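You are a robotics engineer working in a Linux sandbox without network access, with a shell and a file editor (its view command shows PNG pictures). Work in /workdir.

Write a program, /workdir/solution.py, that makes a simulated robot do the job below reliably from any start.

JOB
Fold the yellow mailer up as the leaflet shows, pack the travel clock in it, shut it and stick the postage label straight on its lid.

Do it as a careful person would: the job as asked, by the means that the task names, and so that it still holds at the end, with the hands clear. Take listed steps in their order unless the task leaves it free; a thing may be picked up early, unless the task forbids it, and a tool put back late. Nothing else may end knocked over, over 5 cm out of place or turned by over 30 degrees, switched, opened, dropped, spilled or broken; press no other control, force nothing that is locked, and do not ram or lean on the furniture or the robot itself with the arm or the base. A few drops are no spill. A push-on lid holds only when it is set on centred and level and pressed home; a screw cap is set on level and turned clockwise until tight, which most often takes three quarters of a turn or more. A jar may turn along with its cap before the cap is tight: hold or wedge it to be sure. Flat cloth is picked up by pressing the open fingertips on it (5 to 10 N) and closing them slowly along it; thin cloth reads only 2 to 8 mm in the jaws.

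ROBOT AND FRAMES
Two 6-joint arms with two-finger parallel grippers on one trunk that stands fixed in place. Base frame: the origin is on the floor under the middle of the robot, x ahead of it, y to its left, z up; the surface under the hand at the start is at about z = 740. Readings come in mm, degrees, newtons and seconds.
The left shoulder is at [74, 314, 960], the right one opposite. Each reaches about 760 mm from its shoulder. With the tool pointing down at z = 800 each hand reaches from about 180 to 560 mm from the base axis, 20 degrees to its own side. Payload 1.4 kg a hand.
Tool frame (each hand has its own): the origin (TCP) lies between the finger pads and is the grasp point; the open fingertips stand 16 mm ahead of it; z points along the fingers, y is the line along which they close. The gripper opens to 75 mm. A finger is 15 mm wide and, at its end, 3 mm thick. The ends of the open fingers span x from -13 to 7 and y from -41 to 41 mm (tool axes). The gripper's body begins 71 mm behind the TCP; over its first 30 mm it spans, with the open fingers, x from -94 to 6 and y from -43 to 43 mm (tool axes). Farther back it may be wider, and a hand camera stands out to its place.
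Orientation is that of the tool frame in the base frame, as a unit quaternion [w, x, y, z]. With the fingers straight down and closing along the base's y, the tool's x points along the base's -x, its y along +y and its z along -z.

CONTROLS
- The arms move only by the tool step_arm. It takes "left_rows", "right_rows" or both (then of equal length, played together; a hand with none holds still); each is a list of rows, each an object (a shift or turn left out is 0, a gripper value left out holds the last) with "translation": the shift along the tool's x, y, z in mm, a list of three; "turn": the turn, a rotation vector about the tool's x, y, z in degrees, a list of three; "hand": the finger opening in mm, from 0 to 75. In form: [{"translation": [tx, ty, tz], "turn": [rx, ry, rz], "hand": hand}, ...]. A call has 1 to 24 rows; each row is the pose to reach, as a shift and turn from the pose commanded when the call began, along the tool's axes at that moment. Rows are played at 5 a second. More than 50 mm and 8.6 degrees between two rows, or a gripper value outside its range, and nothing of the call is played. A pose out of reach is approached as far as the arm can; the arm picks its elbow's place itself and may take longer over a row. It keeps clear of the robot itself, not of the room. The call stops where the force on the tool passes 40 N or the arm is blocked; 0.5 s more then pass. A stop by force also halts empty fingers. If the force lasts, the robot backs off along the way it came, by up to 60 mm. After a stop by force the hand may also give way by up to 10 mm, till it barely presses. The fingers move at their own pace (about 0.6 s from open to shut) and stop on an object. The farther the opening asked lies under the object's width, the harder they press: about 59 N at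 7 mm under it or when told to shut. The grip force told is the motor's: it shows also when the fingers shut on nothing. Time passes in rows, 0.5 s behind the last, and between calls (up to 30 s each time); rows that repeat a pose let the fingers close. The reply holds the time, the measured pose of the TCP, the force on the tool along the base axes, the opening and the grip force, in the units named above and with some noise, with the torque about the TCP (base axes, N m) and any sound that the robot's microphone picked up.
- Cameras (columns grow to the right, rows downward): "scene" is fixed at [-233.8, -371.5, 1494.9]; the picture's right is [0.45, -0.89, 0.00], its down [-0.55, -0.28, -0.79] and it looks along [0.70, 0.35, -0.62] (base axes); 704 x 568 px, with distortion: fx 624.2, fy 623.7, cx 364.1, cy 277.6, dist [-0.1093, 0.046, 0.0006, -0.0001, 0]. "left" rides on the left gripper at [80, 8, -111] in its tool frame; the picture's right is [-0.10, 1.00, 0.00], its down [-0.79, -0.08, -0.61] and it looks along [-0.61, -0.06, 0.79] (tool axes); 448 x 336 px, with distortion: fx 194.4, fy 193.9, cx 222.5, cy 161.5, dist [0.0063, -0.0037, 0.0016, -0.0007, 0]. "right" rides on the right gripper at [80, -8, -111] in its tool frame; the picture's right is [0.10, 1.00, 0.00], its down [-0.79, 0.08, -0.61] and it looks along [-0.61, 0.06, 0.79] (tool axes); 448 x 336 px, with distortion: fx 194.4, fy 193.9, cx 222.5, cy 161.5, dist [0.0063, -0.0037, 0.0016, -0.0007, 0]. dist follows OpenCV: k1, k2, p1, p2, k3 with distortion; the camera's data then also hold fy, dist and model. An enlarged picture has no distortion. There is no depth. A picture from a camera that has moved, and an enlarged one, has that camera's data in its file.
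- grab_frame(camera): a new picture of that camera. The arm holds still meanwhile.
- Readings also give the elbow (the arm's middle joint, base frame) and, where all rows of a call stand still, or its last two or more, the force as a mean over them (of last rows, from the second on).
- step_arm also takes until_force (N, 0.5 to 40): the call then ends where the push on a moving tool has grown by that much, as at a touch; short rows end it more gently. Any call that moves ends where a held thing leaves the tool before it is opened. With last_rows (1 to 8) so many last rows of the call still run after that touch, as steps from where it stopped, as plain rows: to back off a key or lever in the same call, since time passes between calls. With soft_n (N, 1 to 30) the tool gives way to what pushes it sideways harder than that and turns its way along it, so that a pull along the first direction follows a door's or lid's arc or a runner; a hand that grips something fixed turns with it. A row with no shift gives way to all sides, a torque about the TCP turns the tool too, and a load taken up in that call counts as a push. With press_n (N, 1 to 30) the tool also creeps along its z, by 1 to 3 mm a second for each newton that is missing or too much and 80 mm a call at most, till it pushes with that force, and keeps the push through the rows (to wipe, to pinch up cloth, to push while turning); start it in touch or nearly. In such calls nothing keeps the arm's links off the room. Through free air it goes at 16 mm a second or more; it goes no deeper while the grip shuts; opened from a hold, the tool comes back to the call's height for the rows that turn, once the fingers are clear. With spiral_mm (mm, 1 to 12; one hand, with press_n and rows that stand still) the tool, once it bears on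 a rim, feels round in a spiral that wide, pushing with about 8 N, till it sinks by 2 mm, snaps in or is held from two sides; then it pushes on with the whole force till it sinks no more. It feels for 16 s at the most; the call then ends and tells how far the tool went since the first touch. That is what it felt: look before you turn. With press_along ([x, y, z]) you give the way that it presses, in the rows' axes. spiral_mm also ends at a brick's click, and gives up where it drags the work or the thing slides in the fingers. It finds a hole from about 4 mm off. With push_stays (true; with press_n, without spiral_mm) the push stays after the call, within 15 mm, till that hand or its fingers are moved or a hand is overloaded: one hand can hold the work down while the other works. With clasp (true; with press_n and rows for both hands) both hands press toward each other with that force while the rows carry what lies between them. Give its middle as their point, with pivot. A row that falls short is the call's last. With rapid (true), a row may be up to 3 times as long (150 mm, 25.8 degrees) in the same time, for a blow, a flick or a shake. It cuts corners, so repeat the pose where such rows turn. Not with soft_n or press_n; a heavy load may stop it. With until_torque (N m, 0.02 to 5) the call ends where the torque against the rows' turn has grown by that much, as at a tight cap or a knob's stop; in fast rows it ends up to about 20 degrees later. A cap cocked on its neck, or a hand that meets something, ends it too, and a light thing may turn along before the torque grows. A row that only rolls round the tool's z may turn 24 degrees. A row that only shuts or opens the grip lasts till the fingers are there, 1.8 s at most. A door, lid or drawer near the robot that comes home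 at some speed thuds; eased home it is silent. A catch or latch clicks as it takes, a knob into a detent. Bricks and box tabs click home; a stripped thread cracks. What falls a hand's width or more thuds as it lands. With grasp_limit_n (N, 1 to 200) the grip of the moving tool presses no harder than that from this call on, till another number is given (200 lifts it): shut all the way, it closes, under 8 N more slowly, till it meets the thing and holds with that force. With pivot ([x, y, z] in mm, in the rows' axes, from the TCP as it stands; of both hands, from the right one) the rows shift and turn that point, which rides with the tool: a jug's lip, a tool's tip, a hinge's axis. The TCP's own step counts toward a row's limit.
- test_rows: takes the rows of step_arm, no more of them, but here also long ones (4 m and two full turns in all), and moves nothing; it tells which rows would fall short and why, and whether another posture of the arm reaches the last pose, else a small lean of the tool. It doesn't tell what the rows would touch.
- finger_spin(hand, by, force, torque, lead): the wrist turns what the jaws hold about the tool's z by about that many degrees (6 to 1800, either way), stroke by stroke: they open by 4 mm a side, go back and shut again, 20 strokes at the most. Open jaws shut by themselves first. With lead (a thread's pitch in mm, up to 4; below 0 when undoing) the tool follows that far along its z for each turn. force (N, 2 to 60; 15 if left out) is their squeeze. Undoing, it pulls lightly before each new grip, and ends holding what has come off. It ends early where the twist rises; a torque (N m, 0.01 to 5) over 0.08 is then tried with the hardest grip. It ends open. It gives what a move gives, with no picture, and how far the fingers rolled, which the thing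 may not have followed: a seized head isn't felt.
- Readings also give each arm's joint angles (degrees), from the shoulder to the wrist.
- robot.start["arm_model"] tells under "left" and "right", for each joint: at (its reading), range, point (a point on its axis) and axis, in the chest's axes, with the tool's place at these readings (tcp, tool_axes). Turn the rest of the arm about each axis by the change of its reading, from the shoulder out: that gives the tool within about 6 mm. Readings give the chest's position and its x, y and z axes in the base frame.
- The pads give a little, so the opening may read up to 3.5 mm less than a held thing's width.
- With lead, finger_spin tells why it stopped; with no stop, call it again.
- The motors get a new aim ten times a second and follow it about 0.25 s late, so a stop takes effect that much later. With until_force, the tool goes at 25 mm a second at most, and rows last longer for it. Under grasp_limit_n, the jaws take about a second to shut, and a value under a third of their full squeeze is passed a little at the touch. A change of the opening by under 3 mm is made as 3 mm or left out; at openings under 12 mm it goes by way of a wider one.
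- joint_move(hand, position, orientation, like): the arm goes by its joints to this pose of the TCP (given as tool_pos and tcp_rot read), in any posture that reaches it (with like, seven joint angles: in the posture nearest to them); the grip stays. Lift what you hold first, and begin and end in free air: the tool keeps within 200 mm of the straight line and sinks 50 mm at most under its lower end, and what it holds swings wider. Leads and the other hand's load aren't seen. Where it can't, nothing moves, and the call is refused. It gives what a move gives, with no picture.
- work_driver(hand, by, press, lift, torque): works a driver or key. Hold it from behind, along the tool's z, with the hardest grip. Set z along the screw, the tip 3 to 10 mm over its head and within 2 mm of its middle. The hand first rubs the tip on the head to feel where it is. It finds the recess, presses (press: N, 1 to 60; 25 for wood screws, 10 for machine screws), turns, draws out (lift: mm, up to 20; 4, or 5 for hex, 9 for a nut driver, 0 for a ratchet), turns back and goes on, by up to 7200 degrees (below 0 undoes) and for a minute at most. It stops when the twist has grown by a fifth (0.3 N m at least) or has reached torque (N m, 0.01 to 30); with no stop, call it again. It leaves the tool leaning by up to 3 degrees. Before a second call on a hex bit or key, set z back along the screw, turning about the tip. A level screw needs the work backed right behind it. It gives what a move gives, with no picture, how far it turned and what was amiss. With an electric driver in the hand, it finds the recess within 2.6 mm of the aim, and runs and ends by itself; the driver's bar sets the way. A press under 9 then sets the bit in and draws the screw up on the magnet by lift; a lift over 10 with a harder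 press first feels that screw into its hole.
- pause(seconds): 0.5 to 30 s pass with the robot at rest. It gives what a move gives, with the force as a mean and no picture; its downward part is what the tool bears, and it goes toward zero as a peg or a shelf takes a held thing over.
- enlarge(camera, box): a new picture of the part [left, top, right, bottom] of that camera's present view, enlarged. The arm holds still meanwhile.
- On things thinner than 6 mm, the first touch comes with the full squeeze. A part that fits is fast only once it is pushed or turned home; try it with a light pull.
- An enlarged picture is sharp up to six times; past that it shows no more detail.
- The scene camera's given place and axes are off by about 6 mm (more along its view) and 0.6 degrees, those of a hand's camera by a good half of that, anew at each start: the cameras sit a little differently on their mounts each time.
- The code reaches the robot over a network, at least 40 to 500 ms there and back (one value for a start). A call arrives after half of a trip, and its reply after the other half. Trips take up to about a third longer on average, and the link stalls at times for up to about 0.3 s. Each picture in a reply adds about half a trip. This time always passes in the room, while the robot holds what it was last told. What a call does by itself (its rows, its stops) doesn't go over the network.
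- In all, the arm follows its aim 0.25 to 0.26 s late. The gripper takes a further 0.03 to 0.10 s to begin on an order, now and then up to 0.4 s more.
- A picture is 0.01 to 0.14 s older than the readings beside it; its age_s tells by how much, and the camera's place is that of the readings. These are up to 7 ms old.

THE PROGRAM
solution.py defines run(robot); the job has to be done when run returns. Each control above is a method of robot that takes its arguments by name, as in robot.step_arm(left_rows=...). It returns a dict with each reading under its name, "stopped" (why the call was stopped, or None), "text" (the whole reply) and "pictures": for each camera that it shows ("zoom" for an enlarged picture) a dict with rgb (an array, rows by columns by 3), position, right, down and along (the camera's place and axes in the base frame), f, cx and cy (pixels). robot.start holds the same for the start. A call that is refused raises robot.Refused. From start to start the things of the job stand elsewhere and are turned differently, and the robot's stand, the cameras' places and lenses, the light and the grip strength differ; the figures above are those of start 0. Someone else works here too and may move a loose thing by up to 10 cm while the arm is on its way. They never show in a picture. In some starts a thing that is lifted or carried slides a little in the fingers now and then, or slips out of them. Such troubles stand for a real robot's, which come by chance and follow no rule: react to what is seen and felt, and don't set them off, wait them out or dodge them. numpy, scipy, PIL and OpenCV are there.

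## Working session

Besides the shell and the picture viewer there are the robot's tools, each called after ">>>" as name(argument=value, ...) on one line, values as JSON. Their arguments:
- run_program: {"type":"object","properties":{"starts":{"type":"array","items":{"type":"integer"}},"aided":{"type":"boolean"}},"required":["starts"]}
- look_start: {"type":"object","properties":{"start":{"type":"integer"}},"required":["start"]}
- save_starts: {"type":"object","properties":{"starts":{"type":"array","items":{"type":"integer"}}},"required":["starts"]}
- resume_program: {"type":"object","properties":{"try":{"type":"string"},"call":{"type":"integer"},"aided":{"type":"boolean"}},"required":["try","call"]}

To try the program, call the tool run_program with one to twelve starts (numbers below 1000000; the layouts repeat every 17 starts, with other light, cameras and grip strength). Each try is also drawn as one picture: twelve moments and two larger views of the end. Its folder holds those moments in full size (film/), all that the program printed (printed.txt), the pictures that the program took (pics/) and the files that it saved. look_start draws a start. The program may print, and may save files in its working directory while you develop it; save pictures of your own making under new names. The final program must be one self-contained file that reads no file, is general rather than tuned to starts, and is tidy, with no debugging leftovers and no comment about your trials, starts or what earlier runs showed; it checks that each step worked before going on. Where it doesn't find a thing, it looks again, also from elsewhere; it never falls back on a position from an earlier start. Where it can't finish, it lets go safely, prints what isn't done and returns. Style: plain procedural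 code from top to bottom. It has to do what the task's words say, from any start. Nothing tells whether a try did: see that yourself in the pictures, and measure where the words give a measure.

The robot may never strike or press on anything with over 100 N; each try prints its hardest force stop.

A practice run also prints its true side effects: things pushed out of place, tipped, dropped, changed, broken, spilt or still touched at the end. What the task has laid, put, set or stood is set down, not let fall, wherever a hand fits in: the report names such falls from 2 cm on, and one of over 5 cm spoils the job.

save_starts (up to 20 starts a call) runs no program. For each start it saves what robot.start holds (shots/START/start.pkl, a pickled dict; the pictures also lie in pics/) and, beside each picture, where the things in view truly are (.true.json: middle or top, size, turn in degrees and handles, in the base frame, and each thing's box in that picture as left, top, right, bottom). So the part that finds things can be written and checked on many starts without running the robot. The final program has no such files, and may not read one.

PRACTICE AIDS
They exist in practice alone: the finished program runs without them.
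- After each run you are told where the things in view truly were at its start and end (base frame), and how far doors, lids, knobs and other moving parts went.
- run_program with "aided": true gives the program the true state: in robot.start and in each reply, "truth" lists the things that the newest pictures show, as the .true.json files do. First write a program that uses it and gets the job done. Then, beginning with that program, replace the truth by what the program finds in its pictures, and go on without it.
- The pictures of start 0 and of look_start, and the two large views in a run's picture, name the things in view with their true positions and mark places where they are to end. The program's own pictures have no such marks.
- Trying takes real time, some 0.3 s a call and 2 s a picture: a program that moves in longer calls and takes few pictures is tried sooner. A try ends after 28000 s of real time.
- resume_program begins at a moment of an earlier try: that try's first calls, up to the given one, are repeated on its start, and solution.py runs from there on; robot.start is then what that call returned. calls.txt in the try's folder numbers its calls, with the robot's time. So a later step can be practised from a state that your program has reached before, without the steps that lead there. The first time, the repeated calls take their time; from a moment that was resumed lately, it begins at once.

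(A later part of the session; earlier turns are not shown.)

```bash
cd /workdir && cat src/h_shut.py dev/x.py dev/devtools.py; cat mk dry nt show
```

```text
# ---------------------------------------------------------------- shutting

def on_lid(T, lid=None):
    """A tool pose that was laid out for an upright lid, carried to the lid as it stands or to another angle of it."""
    upright = on_panel('lid', 0, 0, angles={'back': 90, 'lid': 0})
    return on_panel('lid', 0, 0, angles=None if lid is None else {'lid': lid}) @ inv(upright) @ T


def on_wing(a, r, out=0):
    """A point of the upright lid's wing, bent by a, that far from its crease and from its middle plane."""
    return 76.6 + r * cosd(a) + out * sind(a), 51.5 - r * sind(a) + out * cosd(a), 110


def on_tuck(a, r, out=0):
    return 0, 51.5 - r * sind(a) + out * cosd(a), 149 + r * cosd(a) + out * sind(a)


def fold_wing(side):
    """While the other hand holds the upright lid, turn a wing forward in the grip, then fold it far under between the fingers."""
    def handle(a, r=17):
        return on_lid(at(side, on_wing(a, r), 90 - a, 50, 0, pad(side, 0, -2)))

    def fork(*stops):
        move(**{side: [(on_lid(at(side, (x, 51.5 - depth, 110), 90, 55, 0, pad(side, -gap, -2))), own(side, -force * X), gap)
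                       for x, depth, gap, force in stops],
                other: [(hold, own(side, (force, 0, -3))) for *_, force in stops]}, rows=3)
    name, other = side + ' wing', OTHER[side]
    now, hold = S['angles'][name], on_lid(at(other, (52, 51.5, 165), 90, 58))
    move(**{side: [raised(handle(now, 70), 15), handle(now)], other: [hold @ pose(-50 * Z), hold]}, hands=(36, 36))
    move(**{side: handle(now), other: hold}, hands=(0, 0), rows=2)
    go(side, [handle(a) for a in np.linspace(now, 100, 7)[1:]], hold=10)
    go(side, [handle(78), handle(54)])
    grip(side, 26)
    go(side, handle(54, 58))
    fork((126, 18, 34, 0), (97, 19, 34, .4), (88, 25, 36, 1.6), (77, 28, 36, 3), (64, 27, 34, 3.3), (53, 24, 25, 3))
    wait(7)
    fork((58, 53, 60, 0), (125, 53, 60, 0))
    go(other, [(hold, None, 0), (hold, None, 30), hold @ pose(-50 * Z)], rows=3)
    S['angles'][name] = 83


def bend_tuck(side):
    """Take the tuck flap from above and bend it forward."""
    def stance(a, back=0):
        return on_lid(at(side, on_tuck(a, 18), 90, 32, -a), S['angles']['lid'] - back)
    go(side, [raised(stance(0), 50), stance(0)], 40)
    grip(side, 0)
    go(side, [(stance(a, a / 6), -3 * Z) for a in np.linspace(0, 84, 8)[1:]])
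    wait(5)
    go(side, [(stance(65, 7), -3 * Z), stance(45)])
    grip(side, 30)
    go(side, S['aim'][side] @ pose(-50 * Z))
    S['angles']['tuck'] = 45


def shut_lid(side):
    """Slip the open fingers over the lid's edge, which folds the tuck flap under, and carry it down behind the front wall."""
    def stance(lid, tuck, r, gap, push):
        tilt = lid + np.interp(lid, [5, 75], [8, -48])
        return on_lid(at(side, on_tuck(tuck, r, 2), 90, 32, tilt, pad(side, -gap)), lid), -push * Z, gap

    def pressing(lid, tilt, gap, push):
        return on_lid(at(side, (0, 53, 131), 90, 32, lid + tilt, pad(side, gap)), lid), -push * Z, gap
    lid, tuck = S['angles']['lid'], S['angles']['tuck']
    first = stance(lid, tuck - 10, 36, 40, 0)
    go(side, [raised(first[0], 25), first], 40)
    go(side, [stance(lid, tuck + 5, 33, 40, 1.5), stance(lid, 75, 30, 40, 3.5), stance(lid, 100, 29, 37, 4.5)], rows=3)
    look(OTHER[side])
    go(side, stance(lid + 3, 122, 29, 27, 4), rows=4)
    look(OTHER[side])
    for angles in ((20, 35), (50, 62), (75,)):
        go(side, [stance(a, 122, 29, 27, np.interp(a, [20, 60], [4, 2.5])) for a in angles], mm=7)
        look(OTHER[side])
    go(side, [pressing(78, -25, 45, 2), pressing(84, -5, 50, 3)], rows=3)
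    look(OTHER[side])
    go(side, [pressing(90, 10, 50, 4), pressing(90, 10, 50, 12)], rows=3)
    look(OTHER[side])
    go(side, pressing(90, 10, 50, 0), rows=3)
    rise(side, 80)
    S['angles'].update(lid=90, tuck=90)
def both(r={}):
    move(watch('left'),watch('right'),hands=(75,75))
    assert (survey(r) or 1)>.7
def run(robot):
    dev_begin(robot,('060_start8','246'))
    DEV['strict']=1; DEV['step']=2
    DEV['point']={'right':pad('right',0),'left':pad('left',0)}
    S['angles'].update({'left wing':0,'tuck':0})
    for side in SIDES:
        fold_wing(side); both({side+' wing':(40,90)})
    move(parked('left'),parked('right'))
    go('left',watch('left',(60,0,70),75,45),75)
    go('right',at('right',(60,20,230),90,32))
    bend_tuck('right')
    go('right',parked('right')); both({'tuck':(20,80)})
    move(watch('left',(60,0,70),75,45),at('right',(100,0,200),90,32))
    shut_lid('right')
    look('left')
import pickle, os, sys, time
np.set_printoptions(suppress=True, precision=2, linewidth=200)
DEV = {'calls': 0, 'truth': {}, 'out': None}
SHORT = {'front wall': 'F', 'back wall': 'B', 'lid': 'L', 'tuck flap': 'T'}
for _s in ('left', 'right'):
    for _n, _k in (('outer wall', 'o'), ('wall top', 't'), ('inner wall', 'i'), ('front ear', 'fe'), ('back ear', 'be'), ('lid wing', 'w')):
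        SHORT[_s + ' ' + _n] = _s[0] + _k


STAGES = 'calibrate slide_blank raise_wing break_creases set_back_wall set_front_wall twist_wing fold_ear raise_side_wall roll_side_wall stand_wall pinch_side_wall seat_tab survey fold_wing bend_tuck shut_lid pack_clock'


def note(*a):
    if DEV['out'] is None:
        DEV['out'] = open('notes.txt', 'a')
    print(*a, file=DEV['out'], flush=True)


class Spy:
    def __init__(self, robot):
        self.robot = robot; self.start = robot.start; self.Refused = robot.Refused
        self.take(robot.start)

    def take(self, r):
        DEV['truth'] = {t['name']: t for t in r.get('truth', [])}
        DEV.setdefault('things', {}).update({n: t for n, t in DEV['truth'].items() if n in ('travel clock', 'label feeder', 'postage label')})

    def __getattr__(self, name):
        def call(**kw):
            r = getattr(self.robot, name)(**kw)
            DEV['calls'] += 1
            self.take(r)
            return r
        return call


def truth_text():
    T = DEV['truth']
    if 'yellow mailer' not in T:
        return ''
    m = T['yellow mailer']
    head = 'M %g %g %g y%g t%g ' % (*m['centre'], m['yaw'], m['tilt'])
    head, DEV['head'] = head if head != DEV.get('head') else '', head
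    last, out = DEV.setdefault('last', {}), []
    for n, k in SHORT.items():
        if 'yellow mailer ' + n in T and abs(T['yellow mailer ' + n]['now'] - last.get(k, 0)) > DEV.get('step', 1.5):
            last[k] = T['yellow mailer ' + n]['now']; out.append('%s=%d' % (k, round(last[k])))
    return head + '| ' + ' '.join(out)


def truth_M():
    m = DEV['truth']['yellow mailer']
    return flat(m['centre'][0], m['centre'][1], m['yaw'])


def heard():
    r = S['reply']
    known = ('time', 'left_', 'right_', 'chest', 'left joints allow', 'right joints allow')
    extra = [l for l in r['text'].split('\n') if not l.startswith(known)]
    if 'M' in S:
        Mi = inv(S['M'])
        o = '#%d t%.0f ' % (DEV['calls'], r['time'])
        for side in SIDES:
            P = DEV.get('point', {}).get(side, TIP)
            p = apply(Mi @ tool(side), P)
            moved = np.linalg.norm(p - DEV.get(side, 0)) > 2 or np.abs(S['cmd'][side] - DEV.get(side + 'c', 0)).max() > .01 or abs(opening(side) - DEV.get(side + 'o', 0)) > .5
            if moved:
                DEV[side] = p; DEV[side + 'c'] = S['cmd'][side]; DEV[side + 'o'] = opening(side)
                o += '%s(%.0f %.0f %.0f) e(%.0f %.0f %.0f) f(%.0f %.0f %.0f) o%.1f ' % (side[0].upper(), *p, *(p - apply(Mi @ S['aim'][side], P)), *felt(side), opening(side))
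        note(o.replace('-0 ','0 ').replace('-0)','0)'), truth_text(), warnings(), *extra)
    if DEV.get('strict') and (r['stopped'] and 'held thing' not in r['stopped'] or 'out of reach' in r['text']):
        raise SystemExit('stopped')


def keep(view):
    d = {k: v for k, v in view.items()}
    d['rgb'] = cv2.imencode('.png', view['rgb'])[1]
    d['truth'] = DEV['truth']; d['M'] = S.get('M'); d['angles'] = dict(S.get('angles', {}))
    os.makedirs('views', exist_ok=True)
    pickle.dump(d, open('views/%04d_%s.pkl' % (DEV['calls'], view['name']), 'wb'))


def shot(centre=(0, 0, 30), size=170, hands=()):
    v = dict(S['scene0']); v['pose'] = camera_pose(v)
    c = apply(S['M'], centre); q = project(v, c); w = size * v['f'] / np.linalg.norm(c - v['pose'][:3, 3])
    look('scene', [max(0, q[0] - w), max(0, q[1] - .8 * w), min(704, q[0] + w), min(568, q[1] + .8 * w)])
    for h in hands:
        look(h)


def checkpoint(name):
    state = {k: v for k, v in S.items() if k != 'robot'}
    state['reply'] = {k: v for k, v in S['reply'].items() if k != 'pictures'}
    pickle.dump((state, DEV['calls'], S['robot'].start), open('cp_%s.pkl' % name, 'wb'))


def staged(f):
    def g(*a, **k):
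        r = f(*a, **k)
        checkpoint(DEV['calls'])
        if 'DRY' not in globals():
            note('==', f.__name__, *[v for v in a if isinstance(v, str)], DEV['calls'], '' if r is None else r)
        return r
    g.__name__ = f.__name__
    return g


def dev_begin(robot, restore=None):
    spy = Spy(robot)
    for n in STAGES.split():
        if n in globals():
            globals()[n] = staged(globals()[n])
    if restore:
        state, DEV['calls'], spy.start = pickle.load(open('/workdir/runs/%s/cp_%s.pkl' % restore, 'rb'))
        S.update(state); S['robot'] = spy
    else:
        begin(spy)
        S['scene0'] = robot.start['pictures']['scene']


def zoom(side, p, size=40):
    v = dict(S['robot'].start['pictures'][side])
    v['pose'] = camera_pose(v) if side == 'scene' else tool(side) @ twist(S['cal'][side][12:18]) @ S['mount'][side]
    c = apply(S['M'], p); q = project(v, c); w = max(size * v['f'] / np.linalg.norm(c - v['pose'][:3, 3]), 20)
    H, W = v['rgb'].shape[:2]
    w = min(w, W / 2 - 1)
    q = np.clip(q, [w, .75 * w], [W - w, H - .75 * w])
    return look(side, [q[0] - w, q[1] - .75 * w, q[0] + w, q[1] + .75 * w])


TRUE = {'front': 'front wall', 'back': 'back wall', 'lid': 'lid', 'tuck': 'tuck flap'}
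for _s in ('left', 'right'):
    for _n, _k in (('outer wall', 'outer'), ('wall top', 'top'), ('inner wall', 'inner'), ('front ear',) * 2, ('back ear',) * 2, ('lid wing', 'wing')):
        TRUE[_s + ' ' + _k] = _s + ' ' + _n


def fitted(share, shown, d, names):
    T = DEV['truth']
    note('  fit %.2f/%d d(%.1f %.1f %.1f)' % (share, shown, *d), ' '.join('%s=%.0f/%s' % (SHORT[TRUE[n]], S['angles'][n], '%.0f' % T['yellow mailer ' + TRUE[n]]['now'] if 'yellow mailer ' + TRUE[n] in T else '') for n in names))


def felt(side):
    q = joints(side)
    T, p, a = chain(side, q)
    goal = T @ inv(read_pose(side)) @ S['cmd'][side]
    c = q.copy()
    for _ in range(5):
        U, p2, a2 = chain(side, c)
        c += np.linalg.lstsq(np.c_[np.radians(np.cross(a2, U[:3, 3] - p2)), a2].T, np.r_[goal[:3, 3] - U[:3, 3], rotvec(goal[:3, :3] @ U[:3, :3].T)], rcond=1e-3)[0]
    behind = c - q - S['lag'][side][1] * weight_torque(side, q) - S['lag'][side][2] - S['lag'][side][0] * S['way'][side]
    give = np.degrees(np.cross(a, apply(T, TIP) - p) / 1000 / STIFFNESS[:, None])
    return S['M'][:3, :3].T @ np.linalg.lstsq(give, behind, rcond=None)[0]


def cloud(gap):
    key = ('cloud', round(gap))
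    if key not in DEV:
        out = []
        for part in hand_parts(gap):
            c = part.reshape(2, 2, 2, 3)
            n = [2 + int(np.linalg.norm(np.diff(c, axis=k), axis=3).max() / 9) for k in range(3)]
            w = [np.c_[1 - np.linspace(0, 1, k), np.linspace(0, 1, k)] for k in n]
            g = np.einsum('ia,jb,kc,abcd->ijkd', *w, c)
            m = np.ones(n, bool); m[1:-1, 1:-1, 1:-1] = False
            out.append(g[m])
        DEV[key] = np.concatenate(out)
    return DEV[key]


def warn(key, value):
    w = DEV.setdefault('warn', {})
    w[key] = min(w.get(key, 1e9), value)


def warnings():
    return ' '.join('!%s=%.0f' % kv for kv in DEV.pop('warn', {}).items())


def planned(goals):
    from scipy.spatial import cKDTree
    P = {}
    for side in SIDES:
        T, gap = goals[side][:2] if side in goals else (S['aim'][side], None)
        gap = S['hand'][side] if gap is None else gap
        c = cloud(gap)
        U, p, a = true_chain(side, S['q'][side], S['cal'][side], weight_torque(side, S['q'][side]))
        push = goals[side][2] if side in goals else S['push'][side]
        Uc, pc, ac = chain(side, S['q'][side] + np.degrees(np.cross(a, apply(U, TIP) - p) @ push / 1000 / STIFFNESS))
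        ball = np.array([unit(v) for v in np.random.RandomState(0).randn(40, 3)]) * 45
        pm, am = (pc, ac) if side in goals else chain(side, S['q'][side])[1:]
        ax = -SIGN[side] * am[4]; e = unit(np.cross(ax, [.3, .2, 1])); g = np.cross(ax, e)
        motor = [pm[4] + h * ax + k * (cosd(t) * e + sind(t) * g) for h in (-30, 5, 38) for t in range(0, 360, 20) for k in (38, 19)]
        P[side] = np.concatenate([apply(T, c), motor] + [ball + x for x in (p[3], (p[3] + p[4]) / 2, (2 * p[3] + p[2]) / 3)])
        if side in goals:
            short = np.linalg.norm(untwist(inv(U) @ T))
            if short > 2:
                warn(side[0] + 'short', -short)
            low = P[side][:len(c)][c[:, 2] < -30, 2].min() - TABLE
            if low < 10:
                warn(side[0] + 'table', low)
            C = apply(Uc, c)
            x = np.r_[C[C[:, 2] < 845, 0], 999].min()
            if x < 160:
                warn(side[0] + 'slab', x)
            if 'DRY' in globals():
                from scipy.spatial import ConvexHull
                if ('hull', round(gap)) not in DEV:
                    DEV['hull', round(gap)] = [ConvexHull(part).equations for part in hand_parts(gap)]
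                for name, U in panel_poses(S['angles']).items():
                    if ('grid', name) not in DEV:
                        r, k = np.nonzero(PANEL_MAP[::3, ::3] == NAMES.index(name))
                        DEV['grid', name] = np.c_[k * 3 - 250, r * 3 - 250, np.full(len(r), 1.5)]
                    g = apply(inv(T) @ S['M'] @ U, DEV['grid', name])
                    depth = min((g @ e[:, :3].T + e[:, 3]).max(1).min() for e in DEV['hull', round(gap)])
                    if depth < 1.5:
                        warn(side[0] + ':' + (SHORT[TRUE[name]] if name in TRUE else name), depth)
            for name, t in DEV.get('things', {}).items():
                d = np.linalg.norm(np.maximum(np.abs(apply(inv(flat(*t['centre'][:2], t['yaw'], t['centre'][2])), P[side])) - np.array(t['size']) / 2, 0), axis=1).min()
                if d < 10:
                    warn(side[0] + name.split()[1], d)
    d = cKDTree(P['left']).query(P['right'], distance_upper_bound=30)[0].min()
    if d < 14:
        warn('hands', d)


def okay(side, T, gap=0, floor=8):
    c = hand_parts(gap).reshape(-1, 3)
    return apply(T, c[c[:, 2] < -30])[:, 2].min() > TABLE + floor and wrist_points(side, T, gap) is not None


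def span(values, test):
    good = [v for v in values if test(v)]
    return '%d..%d' % (good[0], good[-1]) if good else '-'




def dry(**a):
    if 'DRY' in globals():
        S['angles'].update({n: a[SHORT[TRUE[n]]] for n in TRUE if SHORT[TRUE[n]] in a})
#!/bin/bash
cd /workdir; cat src/[a-y]_*.py dev/devtools.py dev/${1:-x}.py > solution.py; python3 -c "import solution"; date
#!/usr/bin/env python3
"""./dry [x]: play dev/x.py's motions without a robot and print reach and clearance warnings."""
import sys,os,glob,traceback
os.chdir('/tmp')
for f in sorted(glob.glob('/workdir/src/[a-y]_*.py'))+['/workdir/dev/devtools.py','/workdir/dev/%s.py'%(sys.argv[1:] or ['x'])[0]]: exec(compile(open(f).read(),f,'exec'))
note=print; DRY=1
def play(paths,**o):
    n=max(map(len,paths.values())); DEV['rows']=DEV.get('rows',0)+n+4
    for i in range(n):
        g={s:p[min(i,len(p)-1)] for s,p in paths.items()}
        for s in g:
            command(s,g[s][0],g[s][2])
            if g[s][1] is not None: S['hand'][s]=g[s][1]
        planned(g)
    for s in paths: S['aim'][s],_,S['push'][s]=paths[s][-1]
    w=warnings()
    if w: print(' '.join('%s:%d'%(f.name,f.lineno) for f in traceback.extract_stack() if f.name not in ('play','move','go','<module>','g','grip')),w)
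    return True
felt=lambda s:np.zeros(3)
tool=lambda s:S['aim'][s]
opening=lambda s:S['hand'][s]
for n in ('look','prepare','zoom','shot','checkpoint','wait','learn_lag','scan_crease','survey'): globals()[n]=lambda *a,**k:None
refine=lambda *a,**k:1
import types
run(types.SimpleNamespace(start={},Refused=ValueError))
print('seconds',DEV.get('rows',0)/5)
#!/bin/bash
cd /workdir; d=$(ls -d runs/* | tail -1); [ -n "$1" ] && d=$(ls -d runs/$(printf %03d $1)_start${2:-*} | head -1); echo $d; date; cat $d/notes.txt | cut -c1-200; tail -5 $d/printed.txt
#!/usr/bin/env python3
import sys; sys.path.insert(0,'/workdir/dev')
from off import *
a=sys.argv[1:]+[None]*5
V=views(a[0],'*'+(a[1] or '').replace('all',''))
if a[2]: 
    lo,hi=map(int,a[2].split('-')); V=[v for v in V if lo<=v['n']<=hi]
cols=int(a[3] or 3); w=int(a[4] or 448)
ims=[]
for v in V:
    im=cv2.resize(v['rgb'],(w,w*3//4),interpolation=cv2.INTER_AREA if v['rgb'].shape[1]>w else cv2.INTER_CUBIC)
    if v['name']!='scene': im=im[::-1,::-1].copy()
    cv2.putText(im,'%d %s'%(v['n'],v['name']),(3,14),0,.5,(255,0,0),1); ims.append(im)
save(montage(ims,cols,w,w*3//4))
```

```bash
cd /workdir && cat src/c_vis.py src/d_blank.py src/e_cal.py src/f_fit.py; cat dev/off.py
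```

```text
# ---------------------------------------------------------------- cameras

def camera_pose(picture):
    R = np.array([picture['right'], picture['down'], picture['along']], float).T
    return pose(picture['position'], Rotation.from_matrix(R).as_matrix())


def pixels(view, c):
    """Pixels of points given in the camera's frame."""
    depth = np.maximum(c[..., 2], 1)
    x, y = np.clip(c[..., 0] / depth, -1.7, 1.7), np.clip(c[..., 1] / depth, -1.7, 1.7)
    if view.get('dist') is not None:
        k1, k2, p1, p2, k3 = view['dist']
        r2 = np.minimum(x * x + y * y, 2.5)
        g = 1 + k1 * r2 + k2 * r2 ** 2 + k3 * r2 ** 3
        x, y = x * g + 2 * p1 * x * y + p2 * (r2 + 2 * x * x), y * g + p1 * (r2 + 2 * y * y) + 2 * p2 * x * y
    return np.stack([view['f'] * x + view['cx'], view.get('fy', view['f']) * y + view['cy']], -1)


def project(view, points):
    return pixels(view, apply(inv(view['pose']), points))


def rays(view, points):
    """Directions through pixels, in the camera's frame."""
    K = np.array([[view['f'], 0, view['cx']], [0, view.get('fy', view['f']), view['cy']], [0, 0, 1.]])
    dist = np.array(view['dist'], float) if view.get('dist') is not None else None
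    q = cv2.undistortPoints(np.asarray(points, float).reshape(-1, 1, 2), K, dist)[:, 0]
    return np.c_[q, np.ones(len(q))]


def on_level(view, points, z):
    """Where the rays through pixels meet the level z."""
    d = rays(view, points) @ view['pose'][:3, :3].T
    return view['pose'][:3, 3] + d * ((z - view['pose'][2, 3]) / d[:, 2])[:, None]


def look(camera, box=None):
    """A new picture, with the calibrated pose of its camera."""
    if box is None:
        view = dict(S['robot'].grab_frame(camera=camera)['pictures'][camera])
    else:
        view = dict(S['robot'].enlarge(camera=camera, box=[int(v) for v in box])['pictures']['zoom'])
    view['name'], view['load'] = camera, np.linalg.norm(S['push'].get(camera, 10))
    if camera == 'scene':
        view['pose'] = S.get('scene fix', np.eye(4)) @ camera_pose(view)
    else:
        view['pose'] = tool(camera) @ twist(S['cal'][camera][12:18]) @ S['mount'][camera]
    view['tools'] = {side: (tool(side), opening(side), joints(side)) for side in SIDES}
    keep(view)
    return view


def sample(image, q):
    return map_coordinates(image, [q[..., 1], q[..., 0]], order=1, mode='nearest')


# ---------------------------------------------------------------- the mailer

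# The mailer's frame: origin under the middle of its floor, x to the right, y toward the lid.
CARD = 3.0


def mirrored(half):
    return half + [(-x, y) for x, y in half[::-1]]


def make_panels():
    """name: (parent, point on the crease, axis that folds it up, outline), all on the flat blank."""
    panels = {
        'floor': (None, None, None, mirrored([(88.2, -51.5), (88.2, 51.5)])),
        'front': ('floor', (0, -51.5), -X, mirrored([(3, -89.2), (8, -92.2), (11.1, -99.6), (86.3, -99.6), (86.3, -51.5)])),
        'back': ('floor', (0, 51.5), X, mirrored([(86.3, 51.5), (86.3, 100.7)])),
        'lid': ('back', (0, 99.6), X, mirrored([(78.2, 99.6), (78.2, 200.5)])),
        'tuck': ('lid', (0, 199), X, mirrored([(72.8, 199), (72.8, 220.6), (71.2, 228.4), (66, 235.9), (59.9, 240), (50.8, 241.9)]))}
    sides = {
        'outer': ('floor', 88.2, [(88.2, -51.5), (95.3, -53), (137.8, -53), (137.8, 53), (95.3, 53), (88.2, 51.5)]),
        'top': ('outer', 136.2, [(136.2, -48.8), (143.1, -48.8), (143.1, 48.8), (136.2, 48.8)]),
        'inner': ('top', 143.1, [(143.1, -48.8), (150, -48.6), (190.4, -45.7), (190.4, -10.1), (193.3, -8), (193.3, 8),
                                 (190.4, 10.1), (190.4, 45.7), (150, 48.6), (143.1, 48.8)]),
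        'front ear': ('front', 84.9, [(84.9, -97.6), (108.2, -96.2), (133.1, -81.8), (133.1, -59), (129.3, -55.2), (84.9, -55.2)]),
        'back ear': ('back', 84.9, [(84.9, 55.2), (129.3, 55.2), (133.1, 59), (133.1, 81.8), (108.2, 96.2), (84.9, 97.6)]),
        'wing': ('lid', 76.6, [(76.6, 103), (83.8, 103.9), (89.4, 106.7), (97.5, 113.6), (104.1, 122), (110.3, 131.9),
                               (116.8, 145), (116.8, 179.4), (76.6, 194.2)])}
    for side in SIDES:
        s = SIGN[side]
        for name, (parent, x, outline) in sides.items():
            parent = parent if parent in panels else side + ' ' + parent
            panels[side + ' ' + name] = (parent, (s * x, 0), -s * Y, [(s * x, y) for x, y in outline][::s])
    return panels


PANELS = make_panels()


def panel_poses(angles):
    """For each panel, the pose that takes it from the flat blank to its place at these crease angles."""
    poses = {}
    for name, (parent, point, axis, _) in PANELS.items():
        poses[name] = poses[parent] @ about([*point, CARD / 2], axis, angles.get(name, 0)) if parent else np.eye(4)
    return poses


def on_blank(x, y):
    return any(cv2.pointPolygonTest(np.float32(p[3]), (float(x), float(y)), False) >= 0 for p in PANELS.values())


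def edge_points(outline, step):
    """Points along an outline, each with its outward normal."""
    outline = np.array(outline, float)
    points = []
    for a, b in zip(outline, np.roll(outline, -1, 0)):
        length = np.linalg.norm(b - a)
        count = int(length / step + .3) if length > 7 else 0
        points += [[*(a + (b - a) * (k + .5) / count), (b - a)[1] / length, (a - b)[0] / length] for k in range(count)]
    return points


def blank_rim():
    rim = np.array([e for p in PANELS.values() for e in edge_points(p[3], 5)
                    if not any(on_blank(e[0] + d * e[2], e[1] + d * e[3]) for d in (2, 5))])
    return np.c_[rim[:, :2], np.full(len(rim), CARD)], np.c_[rim[:, 2:], np.zeros(len(rim))]


RIM, RIM_OUT = blank_rim()


def yellow_mask(view):
    hsv = cv2.cvtColor(cv2.GaussianBlur(view['rgb'], (0, 0), .8), cv2.COLOR_RGB2HSV)
    return (hsv[..., 0] > 14) & (hsv[..., 0] < 34) & (hsv[..., 1] > 130) & (hsv[..., 2] > 60)


def search_blank(views):
    """Rough pose of the flat blank: the best overlap of its shape with the yellow in the pictures."""
    cell = 4
    x, y = np.meshgrid(np.arange(0, 900, cell), np.arange(-600, 700, cell))
    ground = np.dstack([x, y, np.full(x.shape, TABLE + CARD)])
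    votes = np.zeros(x.shape, np.float32)
    for view in views:
        vote = np.where(yellow_mask(view), 1., -1. * (view['rgb'].min(2) > 100)).astype(np.float32)
        q = project(view, ground).astype(np.float32)
        votes += cv2.remap(vote, q[..., 0], q[..., 1], cv2.INTER_LINEAR)
    best = (0, None)
    for yaw in range(0, 360, 3):
        shape = np.zeros((131, 131), np.float32)
        for panel in PANELS.values():
            cv2.fillPoly(shape, [np.int32(np.array(panel[3]) @ rot(Z, yaw)[:2, :2].T / cell + 65.5)], 1)
        _, score, _, (col, row) = cv2.minMaxLoc(cv2.filter2D(votes, -1, shape / shape.sum(), borderType=cv2.BORDER_CONSTANT))
        if score > best[0]:
            best = (score, flat(x[row, col], y[row, col], yaw))
    return best[1] if best[0] > .4 else None


def strongest(profile, steps):
    """Place and height of each profile's peak."""
    k, i = np.clip(profile.argmax(1), 1, profile.shape[1] - 2), np.arange(len(profile))
    bend = np.minimum(profile[i, k - 1] - 2 * profile[i, k] + profile[i, k + 1], -1e-6)
    return steps[k] + (steps[1] - steps[0]) * np.clip(.5 * (profile[i, k - 1] - profile[i, k + 1]) / bend, -1, 1), profile[i, k]


def fit_blank(view, M, reaches=(25, 15, 8, 4, 3)):
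    """Fit the flat blank's rim in one picture. Gives its pose in the camera's frame and that pose's weights."""
    rgb = view['rgb'].astype(np.float32)
    tint = cv2.GaussianBlur(rgb[..., :2].mean(2) - rgb[..., 2], (0, 0), .6)
    mask = yellow_mask(view)
    if mask.sum() < 1000:
        return None
    level, light, size = np.median(tint[mask]), rgb.max(2), np.array(tint.shape[::-1])
    C = inv(view['pose']) @ M
    for reach in reaches:
        q = pixels(view, apply(C, RIM))
        along = pixels(view, apply(C, RIM + np.cross(Z, RIM_OUT))) - q
        normal = along[:, ::-1] * [-1, 1] / (np.linalg.norm(along, axis=1)[:, None] + 1e-9)
        steps = np.arange(-reach - 3, reach + 3.1, .5)
        line = q[:, None] + steps[:, None] * normal[:, None]
        t, b = sample(tint, line), sample(light, line)
        shift, height = strongest((t[:, 4:-8] - t[:, 8:-4]) * (b[:, 12:] > .6 * b[:, :-12]), steps[6:-6])
        edge = q + shift[:, None] * normal
        ok = (height > .25 * level) & (apply(C, RIM)[:, 2] > 20) & (edge > 3).all(1) & (edge < size - 4).all(1)
        if ok.sum() < 25:
            return None

        def misses(d):
            return np.r_[((pixels(view, apply(C @ twist(d), RIM[ok])) - edge[ok]) * normal[ok]).sum(1), .02 * d]
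        fit = least_squares(misses, np.zeros(6), loss='cauchy', f_scale=max(.4, reach / 6))
        C = C @ twist(fit.x)
    if (np.abs(fit.fun[:-6]) < .5).sum() < max(25, .65 * ok.sum()):
        return None
    return C, np.linalg.inv(fit.jac.T @ fit.jac) * .5 ** 2


# ---------------------------------------------------------------- calibration

def finger_corners(gap):
    """The corners of the two fingertips that stand out in the hand camera's picture."""
    return np.array([[5.8, -gap / 2 - 1.3, 16], [5.8, gap / 2 + 1.3, 16]])


def sight_fingertips(side):
    """Rays from the hand's camera to its two fingertips, or None against a dark background."""
    corners = apply(inv(S['mount'][side]), finger_corners(opening(side)))
    col, row = pixels(S['robot'].start['pictures'][side], corners).mean(0)
    view = look(side, [col - 76, row - 57, col + 76, row + 57])
    zoom = view['f'] / S['robot'].start['pictures'][side]['f']
    found = []
    for q in pixels(view, corners):
        left, top = np.maximum(q - zoom * np.array([20, 18]), 0).astype(int)
        patch = view['rgb'][top:top + int(42 * zoom), left:left + int(40 * zoom)].max(2)
        patch = cv2.resize(cv2.GaussianBlur(patch, (0, 0), .7), None, fx=3, fy=3, interpolation=cv2.INTER_CUBIC)
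        dark, bright = np.percentile(patch, [5, 70])
        labels = cv2.connectedComponents(np.uint8(patch < (dark + bright) / 2))[1]
        if bright - dark < 40 or not labels[-1].any():
            return None
        rows, cols = np.nonzero(labels == np.bincount(labels[-1][labels[-1] > 0]).argmax())
        if rows.min() == 0:
            return None
        found.append([left + (cols[rows < rows.min() + 3 * zoom].mean() + .5) / 3 - .5, top + rows.min() / 3 - .5])
    seen = rays(view, found)[:, :2]
    expected = corners[:, :2] / corners[:, 2:]
    gap = np.abs(np.diff(seen - expected, axis=0)[0])
    return (seen, opening(side)) if gap[0] < .06 and gap[1] < .015 else None


def fit_calibration(sights, tips):
    """Fit both arms' errors, their cameras' mounts and the blank's place to all sightings."""
    count, M0 = len(CAL_SPREAD), S['M']

    def arm_misses(side, x, M):
        cal = x * CAL_SPREAD
        mount = twist(cal[12:18]) @ S['mount'][side]
        misses = [x]
        for q, torque, fine, C, weight in sights[side]:
            misses.append(weight @ untwist(inv(true_chain(side, q, cal, torque)[0] @ fine @ mount @ C) @ M))
        for seen, gap in tips[side]:
            c = apply(inv(mount), finger_corners(gap))
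            misses.append((c[:, :2] / c[:, 2:] - seen).ravel() / .0012)
        return np.concatenate(misses)

    def misses(x):
        M = M0 @ flat(*x[-3:], z=0)
        return np.r_[arm_misses('left', x[:count], M), arm_misses('right', x[count:-3], M), x[-3:] / 30]
    first = np.r_[S['cal']['left'] / CAL_SPREAD, S['cal']['right'] / CAL_SPREAD, 0, 0, 0]
    fit = least_squares(misses, first, loss='soft_l1', f_scale=2.5, max_nfev=15)
    S['M'] = M0 @ flat(*fit.x[-3:], z=0)
    for side, x in zip(SIDES, (fit.x[:count], fit.x[count:-3])):
        before = tool(side)
        S['cal'][side] = x * CAL_SPREAD
        S['aim'][side] = tool(side) @ inv(before) @ S['aim'][side]
    note('cal', round(fit.cost), len(fit.fun), S['M'][:3, 3], yaw_of(S['M']), S['cal'])


def lookout(side, heading=40):
    return tip_at([290, -SIGN[side] * 210 + 30, 945], hand_axes(side, heading, -5))


def find_blank():
    for heading in (40, 10, 70):
        move(lookout('left', heading), lookout('right', heading), hands=(75, 75))
        for side in SIDES:
            learn_lag(side)
        views = [look(side) for side in SIDES]
        rough = search_blank(views)
        for view in views:
            fit = fit_blank(view, rough) if rough is not None else None
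            if fit:
                T = view['pose'] @ fit[0]
                S['M'] = flat(T[0, 3], T[1, 3], yaw_of(T))
                note('found', S['M'][:2, 3], round(yaw_of(T), 1))
                return
    raise Failed('the flat mailer was not found')


def calibrate():
    """Look at the flat blank from several postures with each hand."""
    sights, tips = {side: [] for side in SIDES}, {side: [] for side in SIDES}
    centre = apply(S['M'], [0, 30, 0])
    centre[0] = np.clip(centre[0], 320, 430)
    postures = [(0, 40, 110, 20, 0, 0), (30, 60, 50, 90, 0, 0), (40, 30, 70, 90, 25, 50), (0, 60, 50, 90, 45, -70),
                (-50, 50, 60, 20, 35, 20), (-30, -30, 60, 45, 15, -60), (30, -20, 80, 90, 20, 0), (-20, 100, 70, 60, -10, 0)]
    for side in SIDES:
        for ahead, aside, up, heading, lean, roll in postures:
            go(side, tip_at(centre + [ahead, -SIGN[side] * aside, up], hand_axes(side, heading, lean, 0, roll)), hold=1)
            learn_lag(side)
            fit = fit_blank(look(side), S['M'])
            if fit:
                q = joints(side)
                slack = np.diag([.4, .4, .3, .08, .08, .08]) ** 2
                sights[side].append((q, weight_torque(side, q), inv(chain(side, q)[0]) @ read_pose(side), fit[0],
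                                     np.linalg.cholesky(np.linalg.inv(fit[1] + slack)).T))
            if len(tips[side]) < 2:
                tips[side] += filter(None, [sight_fingertips(side)])
        note(side, len(sights[side]), tips[side], S['lag'][side])
        if len(sights[side]) < 4 or not tips[side]:
            raise Failed('the %s hand could not be calibrated' % side)
        go(side, lookout(side))
    fit_calibration(sights, tips)


# ---------------------------------------------------------------- following the mailer's shape

NAMES = list(PANELS)


def panel_map():
    """The number of the panel at each square millimetre of the flat blank."""
    raster = np.full((501, 501), -1, np.int32)
    for k, name in enumerate(NAMES):
        cv2.fillPoly(raster, [np.int32(np.array(PANELS[name][3]) + 250.5)], k)
    return raster


PANEL_MAP = panel_map()


def panel_at(points):
    cell = np.clip(points[..., :2] + 250.5, 0, 500).astype(int)
    return PANEL_MAP[cell[..., 1], cell[..., 0]]


def panel_edges():
    """Points on all panels' outlines: place, outward normal, panel, and the crease that they lie on or -1."""
    rows = np.array([[*e, k] for k, name in enumerate(NAMES) for e in edge_points(PANELS[name][3], 5)])
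    own, beyond = rows[:, 4].astype(int), panel_at(rows[:, :2] + 3.5 * rows[:, 2:4])
    parents = np.array([NAMES.index(PANELS[name][0] or 'floor') for name in NAMES])
    crease = np.where(beyond < 0, -1, np.where(parents[own] == beyond, own, np.where(parents[beyond] == own, beyond, -1)))
    return np.c_[rows[:, :2], np.full(len(rows), CARD / 2)], np.c_[rows[:, 2:4], np.zeros(len(rows))], own, crease


EDGE, EDGE_OUT, EDGE_PANEL, EDGE_CREASE = panel_edges()


def fill_convex(mask, view, points, value=1):
    c = apply(inv(view['pose']), points)
    if (c[:, 2] > 5).any():
        cv2.fillConvexPoly(mask, cv2.convexHull(np.int32(np.round(pixels(view, c)))), value)


def hand_mask(view):
    """Where the two hands are in a picture."""
    mask = np.zeros(view['rgb'].shape[:2], np.uint8)
    for side, (T, gap, _) in view['tools'].items():
        for k, part in enumerate(hand_parts(gap)):
            if side != view['name'] or k not in (1, 2):
                fill_convex(mask, view, apply(T, part))
    return cv2.dilate(mask, np.ones((7, 7), np.uint8))


def prepare(view):
    rgb = cv2.GaussianBlur(view['rgb'].astype(np.float32), (0, 0), .6)
    light = rgb[..., :2].mean(2) + 10
    view['tint'] = np.clip(((light - 10 - rgb[..., 2]) / light - .22) / .36, 0, 1)
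    view['shade'], view['yellow'], view['hands'] = np.log(light), yellow_mask(view), hand_mask(view)
    return view


def placed_edges(angles, faces, chosen=slice(None)):
    """The edge points on the given faces (+1: the inside) and their outward normals, in the mailer's frame."""
    T = np.array(list(panel_poses(angles).values()))[EDGE_PANEL[chosen]]
    points = EDGE[chosen] + np.outer(faces, Z) * CARD / 2
    return np.einsum('nij,nj->ni', T[:, :3, :3], points) + T[:, :3, 3], np.einsum('nij,nj->ni', T[:, :3, :3], EDGE_OUT[chosen])


def shape_mask(view, M, angles):
    """Where the mailer should be in a picture."""
    mask = np.zeros(view['yellow'].shape, np.uint8)
    for name, T in panel_poses(angles).items():
        for z in (0, CARD / 2, CARD):
            cv2.fillPoly(mask, [np.int32(project(view, apply(M @ T, [(x, y, z) for x, y in PANELS[name][3]])) * 8)], 1, shift=3)
    return mask


def shown_edges(view, M, angles):
    """The edge points that a picture should show: numbers, faces, pixels, outward directions, and which are on the outline."""
    eye, backs = apply(inv(M), view['pose'][:3, 3]), [inv(T) for T in panel_poses(angles).values()]
    eyes = np.array([apply(B, eye) for B in backs]) - Z * CARD / 2
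    near = np.sign(eyes[EDGE_PANEL, 2])
    points, out = placed_edges(angles, near)
    bent = np.array([abs(angles.get(name, 0)) > 30 for name in NAMES] + [True])
    ok = bent[EDGE_CREASE] & (np.abs(eyes[EDGE_PANEL, 2]) > .04 * np.linalg.norm(points - eye, axis=1))
    for k, B in enumerate(backs):
        p = apply(B, points) - Z * CARD / 2
        crossing = p + (eyes[k] - p) * (p[:, 2] / (p[:, 2] - eyes[k, 2] + 1e-9))[:, None]
        ok &= ~((p[:, 2] * eyes[k, 2] < 0) & (panel_at(crossing) == k))
    faces = np.where((((eye - points) * out).sum(1) > 0) & (EDGE_CREASE < 0), 0, near)
    points = placed_edges(angles, faces)[0]
    C = inv(view['pose']) @ M
    q = pixels(view, apply(C, points))
    ok &= (apply(C, points)[:, 2] > 20) & (q > 6).all(1) & (q < np.array(view['tint'].shape[::-1]) - 7).all(1)
    chosen = np.nonzero(ok)[0]
    chosen = chosen[view['hands'][np.int32(q[chosen, 1]), np.int32(q[chosen, 0])] == 0]
    points, out, q = points[chosen], out[chosen], q[chosen]
    face_normals = np.array([B[2, :3] for B in backs])[EDGE_PANEL[chosen]]
    normal = (pixels(view, apply(C, points + np.cross(face_normals, out))) - q)[:, ::-1] * [-1, 1] * near[chosen, None]
    normal /= np.linalg.norm(normal, axis=1)[:, None] + 1e-9
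    return chosen, faces[chosen], q, normal, sample(shape_mask(view, M, angles), q + 2 * normal) == 0


def edge_steps(view, q, normal, outline, reach):
    """Along each normal, where the yellow ends (on the outline) or its shade changes (within it), and how clearly."""
    steps = np.arange(-reach - 1, reach + 1.1, .5)
    line = q[:, None] + steps[:, None] * normal[:, None]
    tint, shade = sample(view['tint'], line), sample(view['shade'], line)
    fall = np.where(outline[:, None], tint[:, :-4] - tint[:, 4:], 1.5 * np.abs(shade[:, :-4] - shade[:, 4:]) * tint[:, :-4] * tint[:, 4:])
    return strongest(fall * (1 - .3 * np.abs(steps[2:-2]) / reach), steps[2:-2])


def match(view, M, angles):
    """How well a shape of the mailer covers the yellow in a picture and lies on its edges."""
    _, _, q, normal, outline = shown_edges(view, M, angles)
    edges = (np.minimum(edge_steps(view, q, normal, outline, 2)[1], .3) - .15)[~outline].sum() / .15 if len(q) else 0
    return 3 * edges - ((shape_mask(view, M, angles) != view['yellow']) & (view['hands'] == 0)).sum()


def scan_crease(views, name, candidates):
    """Set a crease to the angle that fits the pictures best."""
    S['angles'][name] = float(max(candidates, key=lambda a: sum(match(v, S['M'], {**S['angles'], name: a}) for v in views)))


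def refine(views, loose, reaches=(10, 6, 4, 3)):
    """Fit the mailer's place and its creases, the loose ones above all, to the pictures. Gives the share of the outline found."""
    M0, angles0 = S['M'], dict(S['angles'])
    names = [name for name in NAMES if name in angles0]
    x = np.zeros(3 + len(names) + 6 * len(views))
    held = any(S['push'][side][2] < -5 for side in SIDES)
    scale = np.r_[[.7, .7, .3] if held else [20, 20, 10], [8 if name in loose else 3 for name in names],
                  np.outer([1 + v['load'] / 2 for v in views], [1, 1, 1, .25, .25, .25]).ravel()]

    def unpack(x):
        cameras = [v['pose'] @ twist(d) for v, d in zip(views, x[3 + len(names):].reshape(-1, 6))]
        return M0 @ flat(*x[:3], z=0), {**angles0, **{n: angles0[n] + d for n, d in zip(names, x[3:])}}, cameras

    def misses(x):
        M, angles, cameras = unpack(x)
        return np.concatenate([((pixels(v, apply(inv(C) @ M, placed_edges(angles, faces, chosen)[0])) - q) * normal).sum(1)
                               for v, C, (chosen, faces, q, normal, _) in zip(views, cameras, found)])
    for reach in reaches:
        M, angles, cameras = unpack(x)
        found, shown = [], 1
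        for view, C in zip(views, cameras):
            chosen, faces, q, normal, outline = shown_edges({**view, 'pose': C}, M, angles)
            shift, height = edge_steps(view, q, normal, outline, reach)
            found.append([a[height > .2] for a in (chosen, faces, q + shift[:, None] * normal, normal, outline)])
            shown += outline.sum()
        outline = np.concatenate([f[4] for f in found])
        r = misses(x)
        jac = np.array([(misses(x + .01 * e) - r) / .01 for e in np.eye(len(x))]).T
        step = np.zeros(len(x))
        for width in np.geomspace(reach, max(.8, reach / 4), 8):
            w = np.where(outline, 1, .25 * (reach < 5)) / (1 + ((r + jac @ step) / width) ** 2) ** 2
            step = -np.linalg.solve(jac.T * w @ jac + np.diag(6 / scale ** 2), jac.T @ (w * r) + 6 * x / scale ** 2)
        x = x + step
    S['M'], S['angles'], _ = unpack(x)
    share = (np.abs(misses(x))[outline] < 1.5).sum() / shown
    fitted(share, shown, x[:3], names)
    return share


def survey(ranges, sides=SIDES):
    """Look at the mailer and bring its place and its creases up to date; ranges tells which may have moved, and how far."""
    views = [prepare(look(side)) for side in sides]
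    for name, (low, high) in ranges.items():
        scan_crease(views, name, np.arange(low, high + 1, 4))
    return refine(views, ranges)


def on_panel(name, x, y, z=CARD / 2, angles=None):
    """The frame of a panel at a point of it, in the base frame."""
    return S['M'] @ panel_poses({**S['angles'], **(angles or {})})[name] @ pose([x, y, z])


import glob,pickle,types,os,sys,time
for _f in sorted(glob.glob('/workdir/src/[a-y]_*.py')): exec(compile(open(_f).read(),_f,'exec'))
from PIL import Image
np.set_printoptions(suppress=True,precision=2,linewidth=200)
note=print
def keep(v): pass
def heard(): pass
def save(a,name='m'): Image.fromarray(np.ascontiguousarray(a)).save('/workdir/pics/'+name+'.png')
def start(s):
    st=pickle.load(open('/workdir/shots/%d/start.pkl'%(s%17),'rb')); begin(types.SimpleNamespace(start=st)); return st
def loadview(f):
    v=pickle.load(open(f,'rb')); v['rgb']=cv2.imdecode(v['rgb'],1); v['n']=int(os.path.basename(f)[:4]); return v
def rundir(r):
    if r in ('-',None): return sorted(glob.glob('/workdir/runs/*'))[-1]
    a=str(r).split('_'); return sorted(glob.glob('/workdir/runs/%03d_*%s'%(int(a[0]),'start'+a[1] if len(a)>1 else '')) or glob.glob('/workdir/runs/%03d_*start%s_*'%(int(a[0]),a[1])))[0]
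def views(r,pat='*'): return [loadview(f) for f in sorted(glob.glob(rundir(r)+'/views/'+pat+'.pkl'))]
def montage(ims,cols=3,w=448,h=350):
    ims=[cv2.resize(i,(w,h),interpolation=cv2.INTER_AREA if i.shape[1]>w else cv2.INTER_CUBIC) for i in ims]
    while len(ims)%cols: ims.append(ims[0]*0)
    return np.vstack([np.hstack(ims[i:i+cols]) for i in range(0,len(ims),cols)])
def fitted(share,shown,d,names): print('fit %.2f/%d'%(share,shown),d,{n:round(S['angles'][n]) for n in names})
def overlay(v,M=None,angles=None,k=2):
    M=S['M'] if M is None else M; angles=S['angles'] if angles is None else angles
    if 'tint' not in v: prepare(v)
    im=cv2.resize(v['rgb'],None,fx=k,fy=k,interpolation=cv2.INTER_CUBIC)
    c,f,q,n,o=shown_edges(v,M,angles)
    for p,b in zip(q,o): cv2.circle(im,tuple(np.int32((p+.5)*k)),1,(255,0,0) if b else (0,0,255),-1)
    cs=cv2.findContours(v['hands'],cv2.RETR_LIST,cv2.CHAIN_APPROX_SIMPLE)[0]
    cv2.polylines(im,[c*k for c in cs],True,(0,200,0),1)
    return im if v['name']=='scene' else im[::-1,::-1].copy()
TRUE = {'front': 'front wall', 'back': 'back wall', 'lid': 'lid', 'tuck': 'tuck flap'}
for _s in ('left', 'right'):
    for _n, _k in (('outer wall', 'outer'), ('wall top', 'top'), ('inner wall', 'inner'), ('front ear',) * 2, ('back ear',) * 2, ('lid wing', 'wing')):
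        TRUE[_s + ' ' + _k] = _s + ' ' + _n
def tr(v): return {n:v['truth']['yellow mailer '+t]['now'] for n,t in TRUE.items() if 'yellow mailer '+t in v['truth']}
def sh(n): return ''.join(w[0] for w in n.split()) if ' ' in n else n[0].upper()
```

View /workdir/start0/pics/000_scene.png

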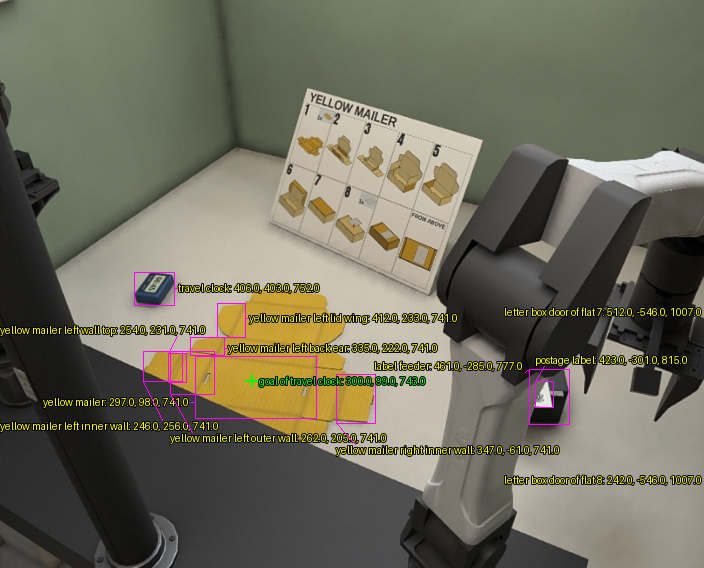

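```bash
cd /workdir && ./nt 63 | tail -32; ls runs/063_start8 runs/063_start8/views
```

```text
#264 t499  |  
#265 t501 R(89 32 104) e(-1 3 2) f(1 -1 1) o2.0  | rw=54 
#266 t502 R(89 32 103) e(-1 3 2) f(1 -1 1) o26.1  |  
#267 t503 R(110 -3 100) e(-4 1 3) f(1 -1 1) o26.1  |  
#268 t508 L(-51 39 161) e(1 -1 -4) f(2 0 -1) o2.0 R(47 33 107) e(-11 -3 5) f(0 1 1) o25.2  M 368 56 742 y-90 t0 | rw=145 
#269 t516  |  
#270 t518 L(-53 40 160) e(-1 -1 -4) f(0 0 -2) o2.0 R(128 25 101) e(-2 1 0) f(1 0 0) o60.3  M 368 56 741 y-90 t0 | rw=85 
#271 t520 L(-96 39 191) e(-1 1 0) f(1 1 0) o30.2  |  
== fold_wing right 271 
#272 t523 L(-116 -46 126) e(-2 -3 -1) f(1 1 -1) o74.5 R(110 -41 128) e(-3 2 1) f(0 0 0) o75.1  |  
  fit 0.97/362 d(0.4 0.9 -0.0) F=91/89 B=90/90 L=6/6 T=-1/-1 lo=91/89 lt=77/90 li=102/89 lfe=90/ lbe=90/ lw=76/82 ro=93/90 rt=77/76 ri=102/102 rfe=90/ rbe=90/ rw=82/85
== survey 274 0.9723756906077348
#275 t525 L(-166 -19 136) e(-1 1 1) f(1 1 -1) o74.5 R(162 -16 136) e(-3 4 1) f(1 0 0) o75.1  |  
#276 t526 L(-147 -25 149) e(-2 -2 -1) f(1 1 -1) o74.5  |  
#277 t528 R(58 19 231) e(-2 -1 1) f(0 0 0) o75.1  |  
#278 t529 R(-4 38 168) e(-4 0 2) f(0 0 0) o40.0  |  
#279 t530 R(-4 38 168) e(-4 0 2) f(0 0 0) o2.0  M 369 56 742 y-89 t0 |  
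#280 t534 R(-3 41 141) e(-3 -6 -12) f(1 1 -2) o2.0  M 509 59 772 y-88 t35 | B=92 L=33 T=5 
#281 t540  M 510 59 773 y-88 t36 |  
#282 t541 R(-2 31 170) e(-2 5 11) f(0 0 -1) o2.0  M 493 60 776 y-89 t42 | L=14 T=-4 
#283 t542 R(-3 29 168) e(-3 3 8) f(0 1 -1) o30.2  M 496 60 772 y-89 t37 | T=1 
#284 t543 R(25 -7 188) e(-2 0 2) f(1 0 0) o30.2  M 507 60 741 y-89 t0 |  
== bend_tuck right 284 
#285 t545 R(163 -18 137) e(-2 2 2) f(0 0 -1) o30.2  |  
#286 t547 L(-116 -44 127) e(-3 0 1) f(1 1 -2) o74.5 R(110 -44 126) e(-3 0 0) f(1 0 1) o75.1  |  
  fit 0.01/355 d(14.6 8.4 -1.4) F=91/90 B=90/91 L=7/14 T=65/1 lo=91/89 lt=77/90 li=102/89 lfe=90/ lbe=90/ lw=76/82 ro=93/90 rt=77/76 ri=102/102 rfe=90/ rbe=90/ rw=82/85
== survey 288 0.005633802816901409
                                 ~~~~^^^^^^^^^^^^^^^^^^
  File "solution.py", line 1414, in both
    assert (survey(r) or 1)>.7
           ^^^^^^^^^^^^^^^^^^^
AssertionError
runs/063_start8:
calls.txt
cp_257.pkl
cp_260.pkl
cp_271.pkl
cp_274.pkl
cp_284.pkl
cp_288.pkl
film
film.png
notes.txt
pics
printed.txt
solution.py
views

runs/063_start8/views:
0259_left.pkl
0260_right.pkl
0273_left.pkl
0274_right.pkl
0287_left.pkl
0288_right.pkl
```

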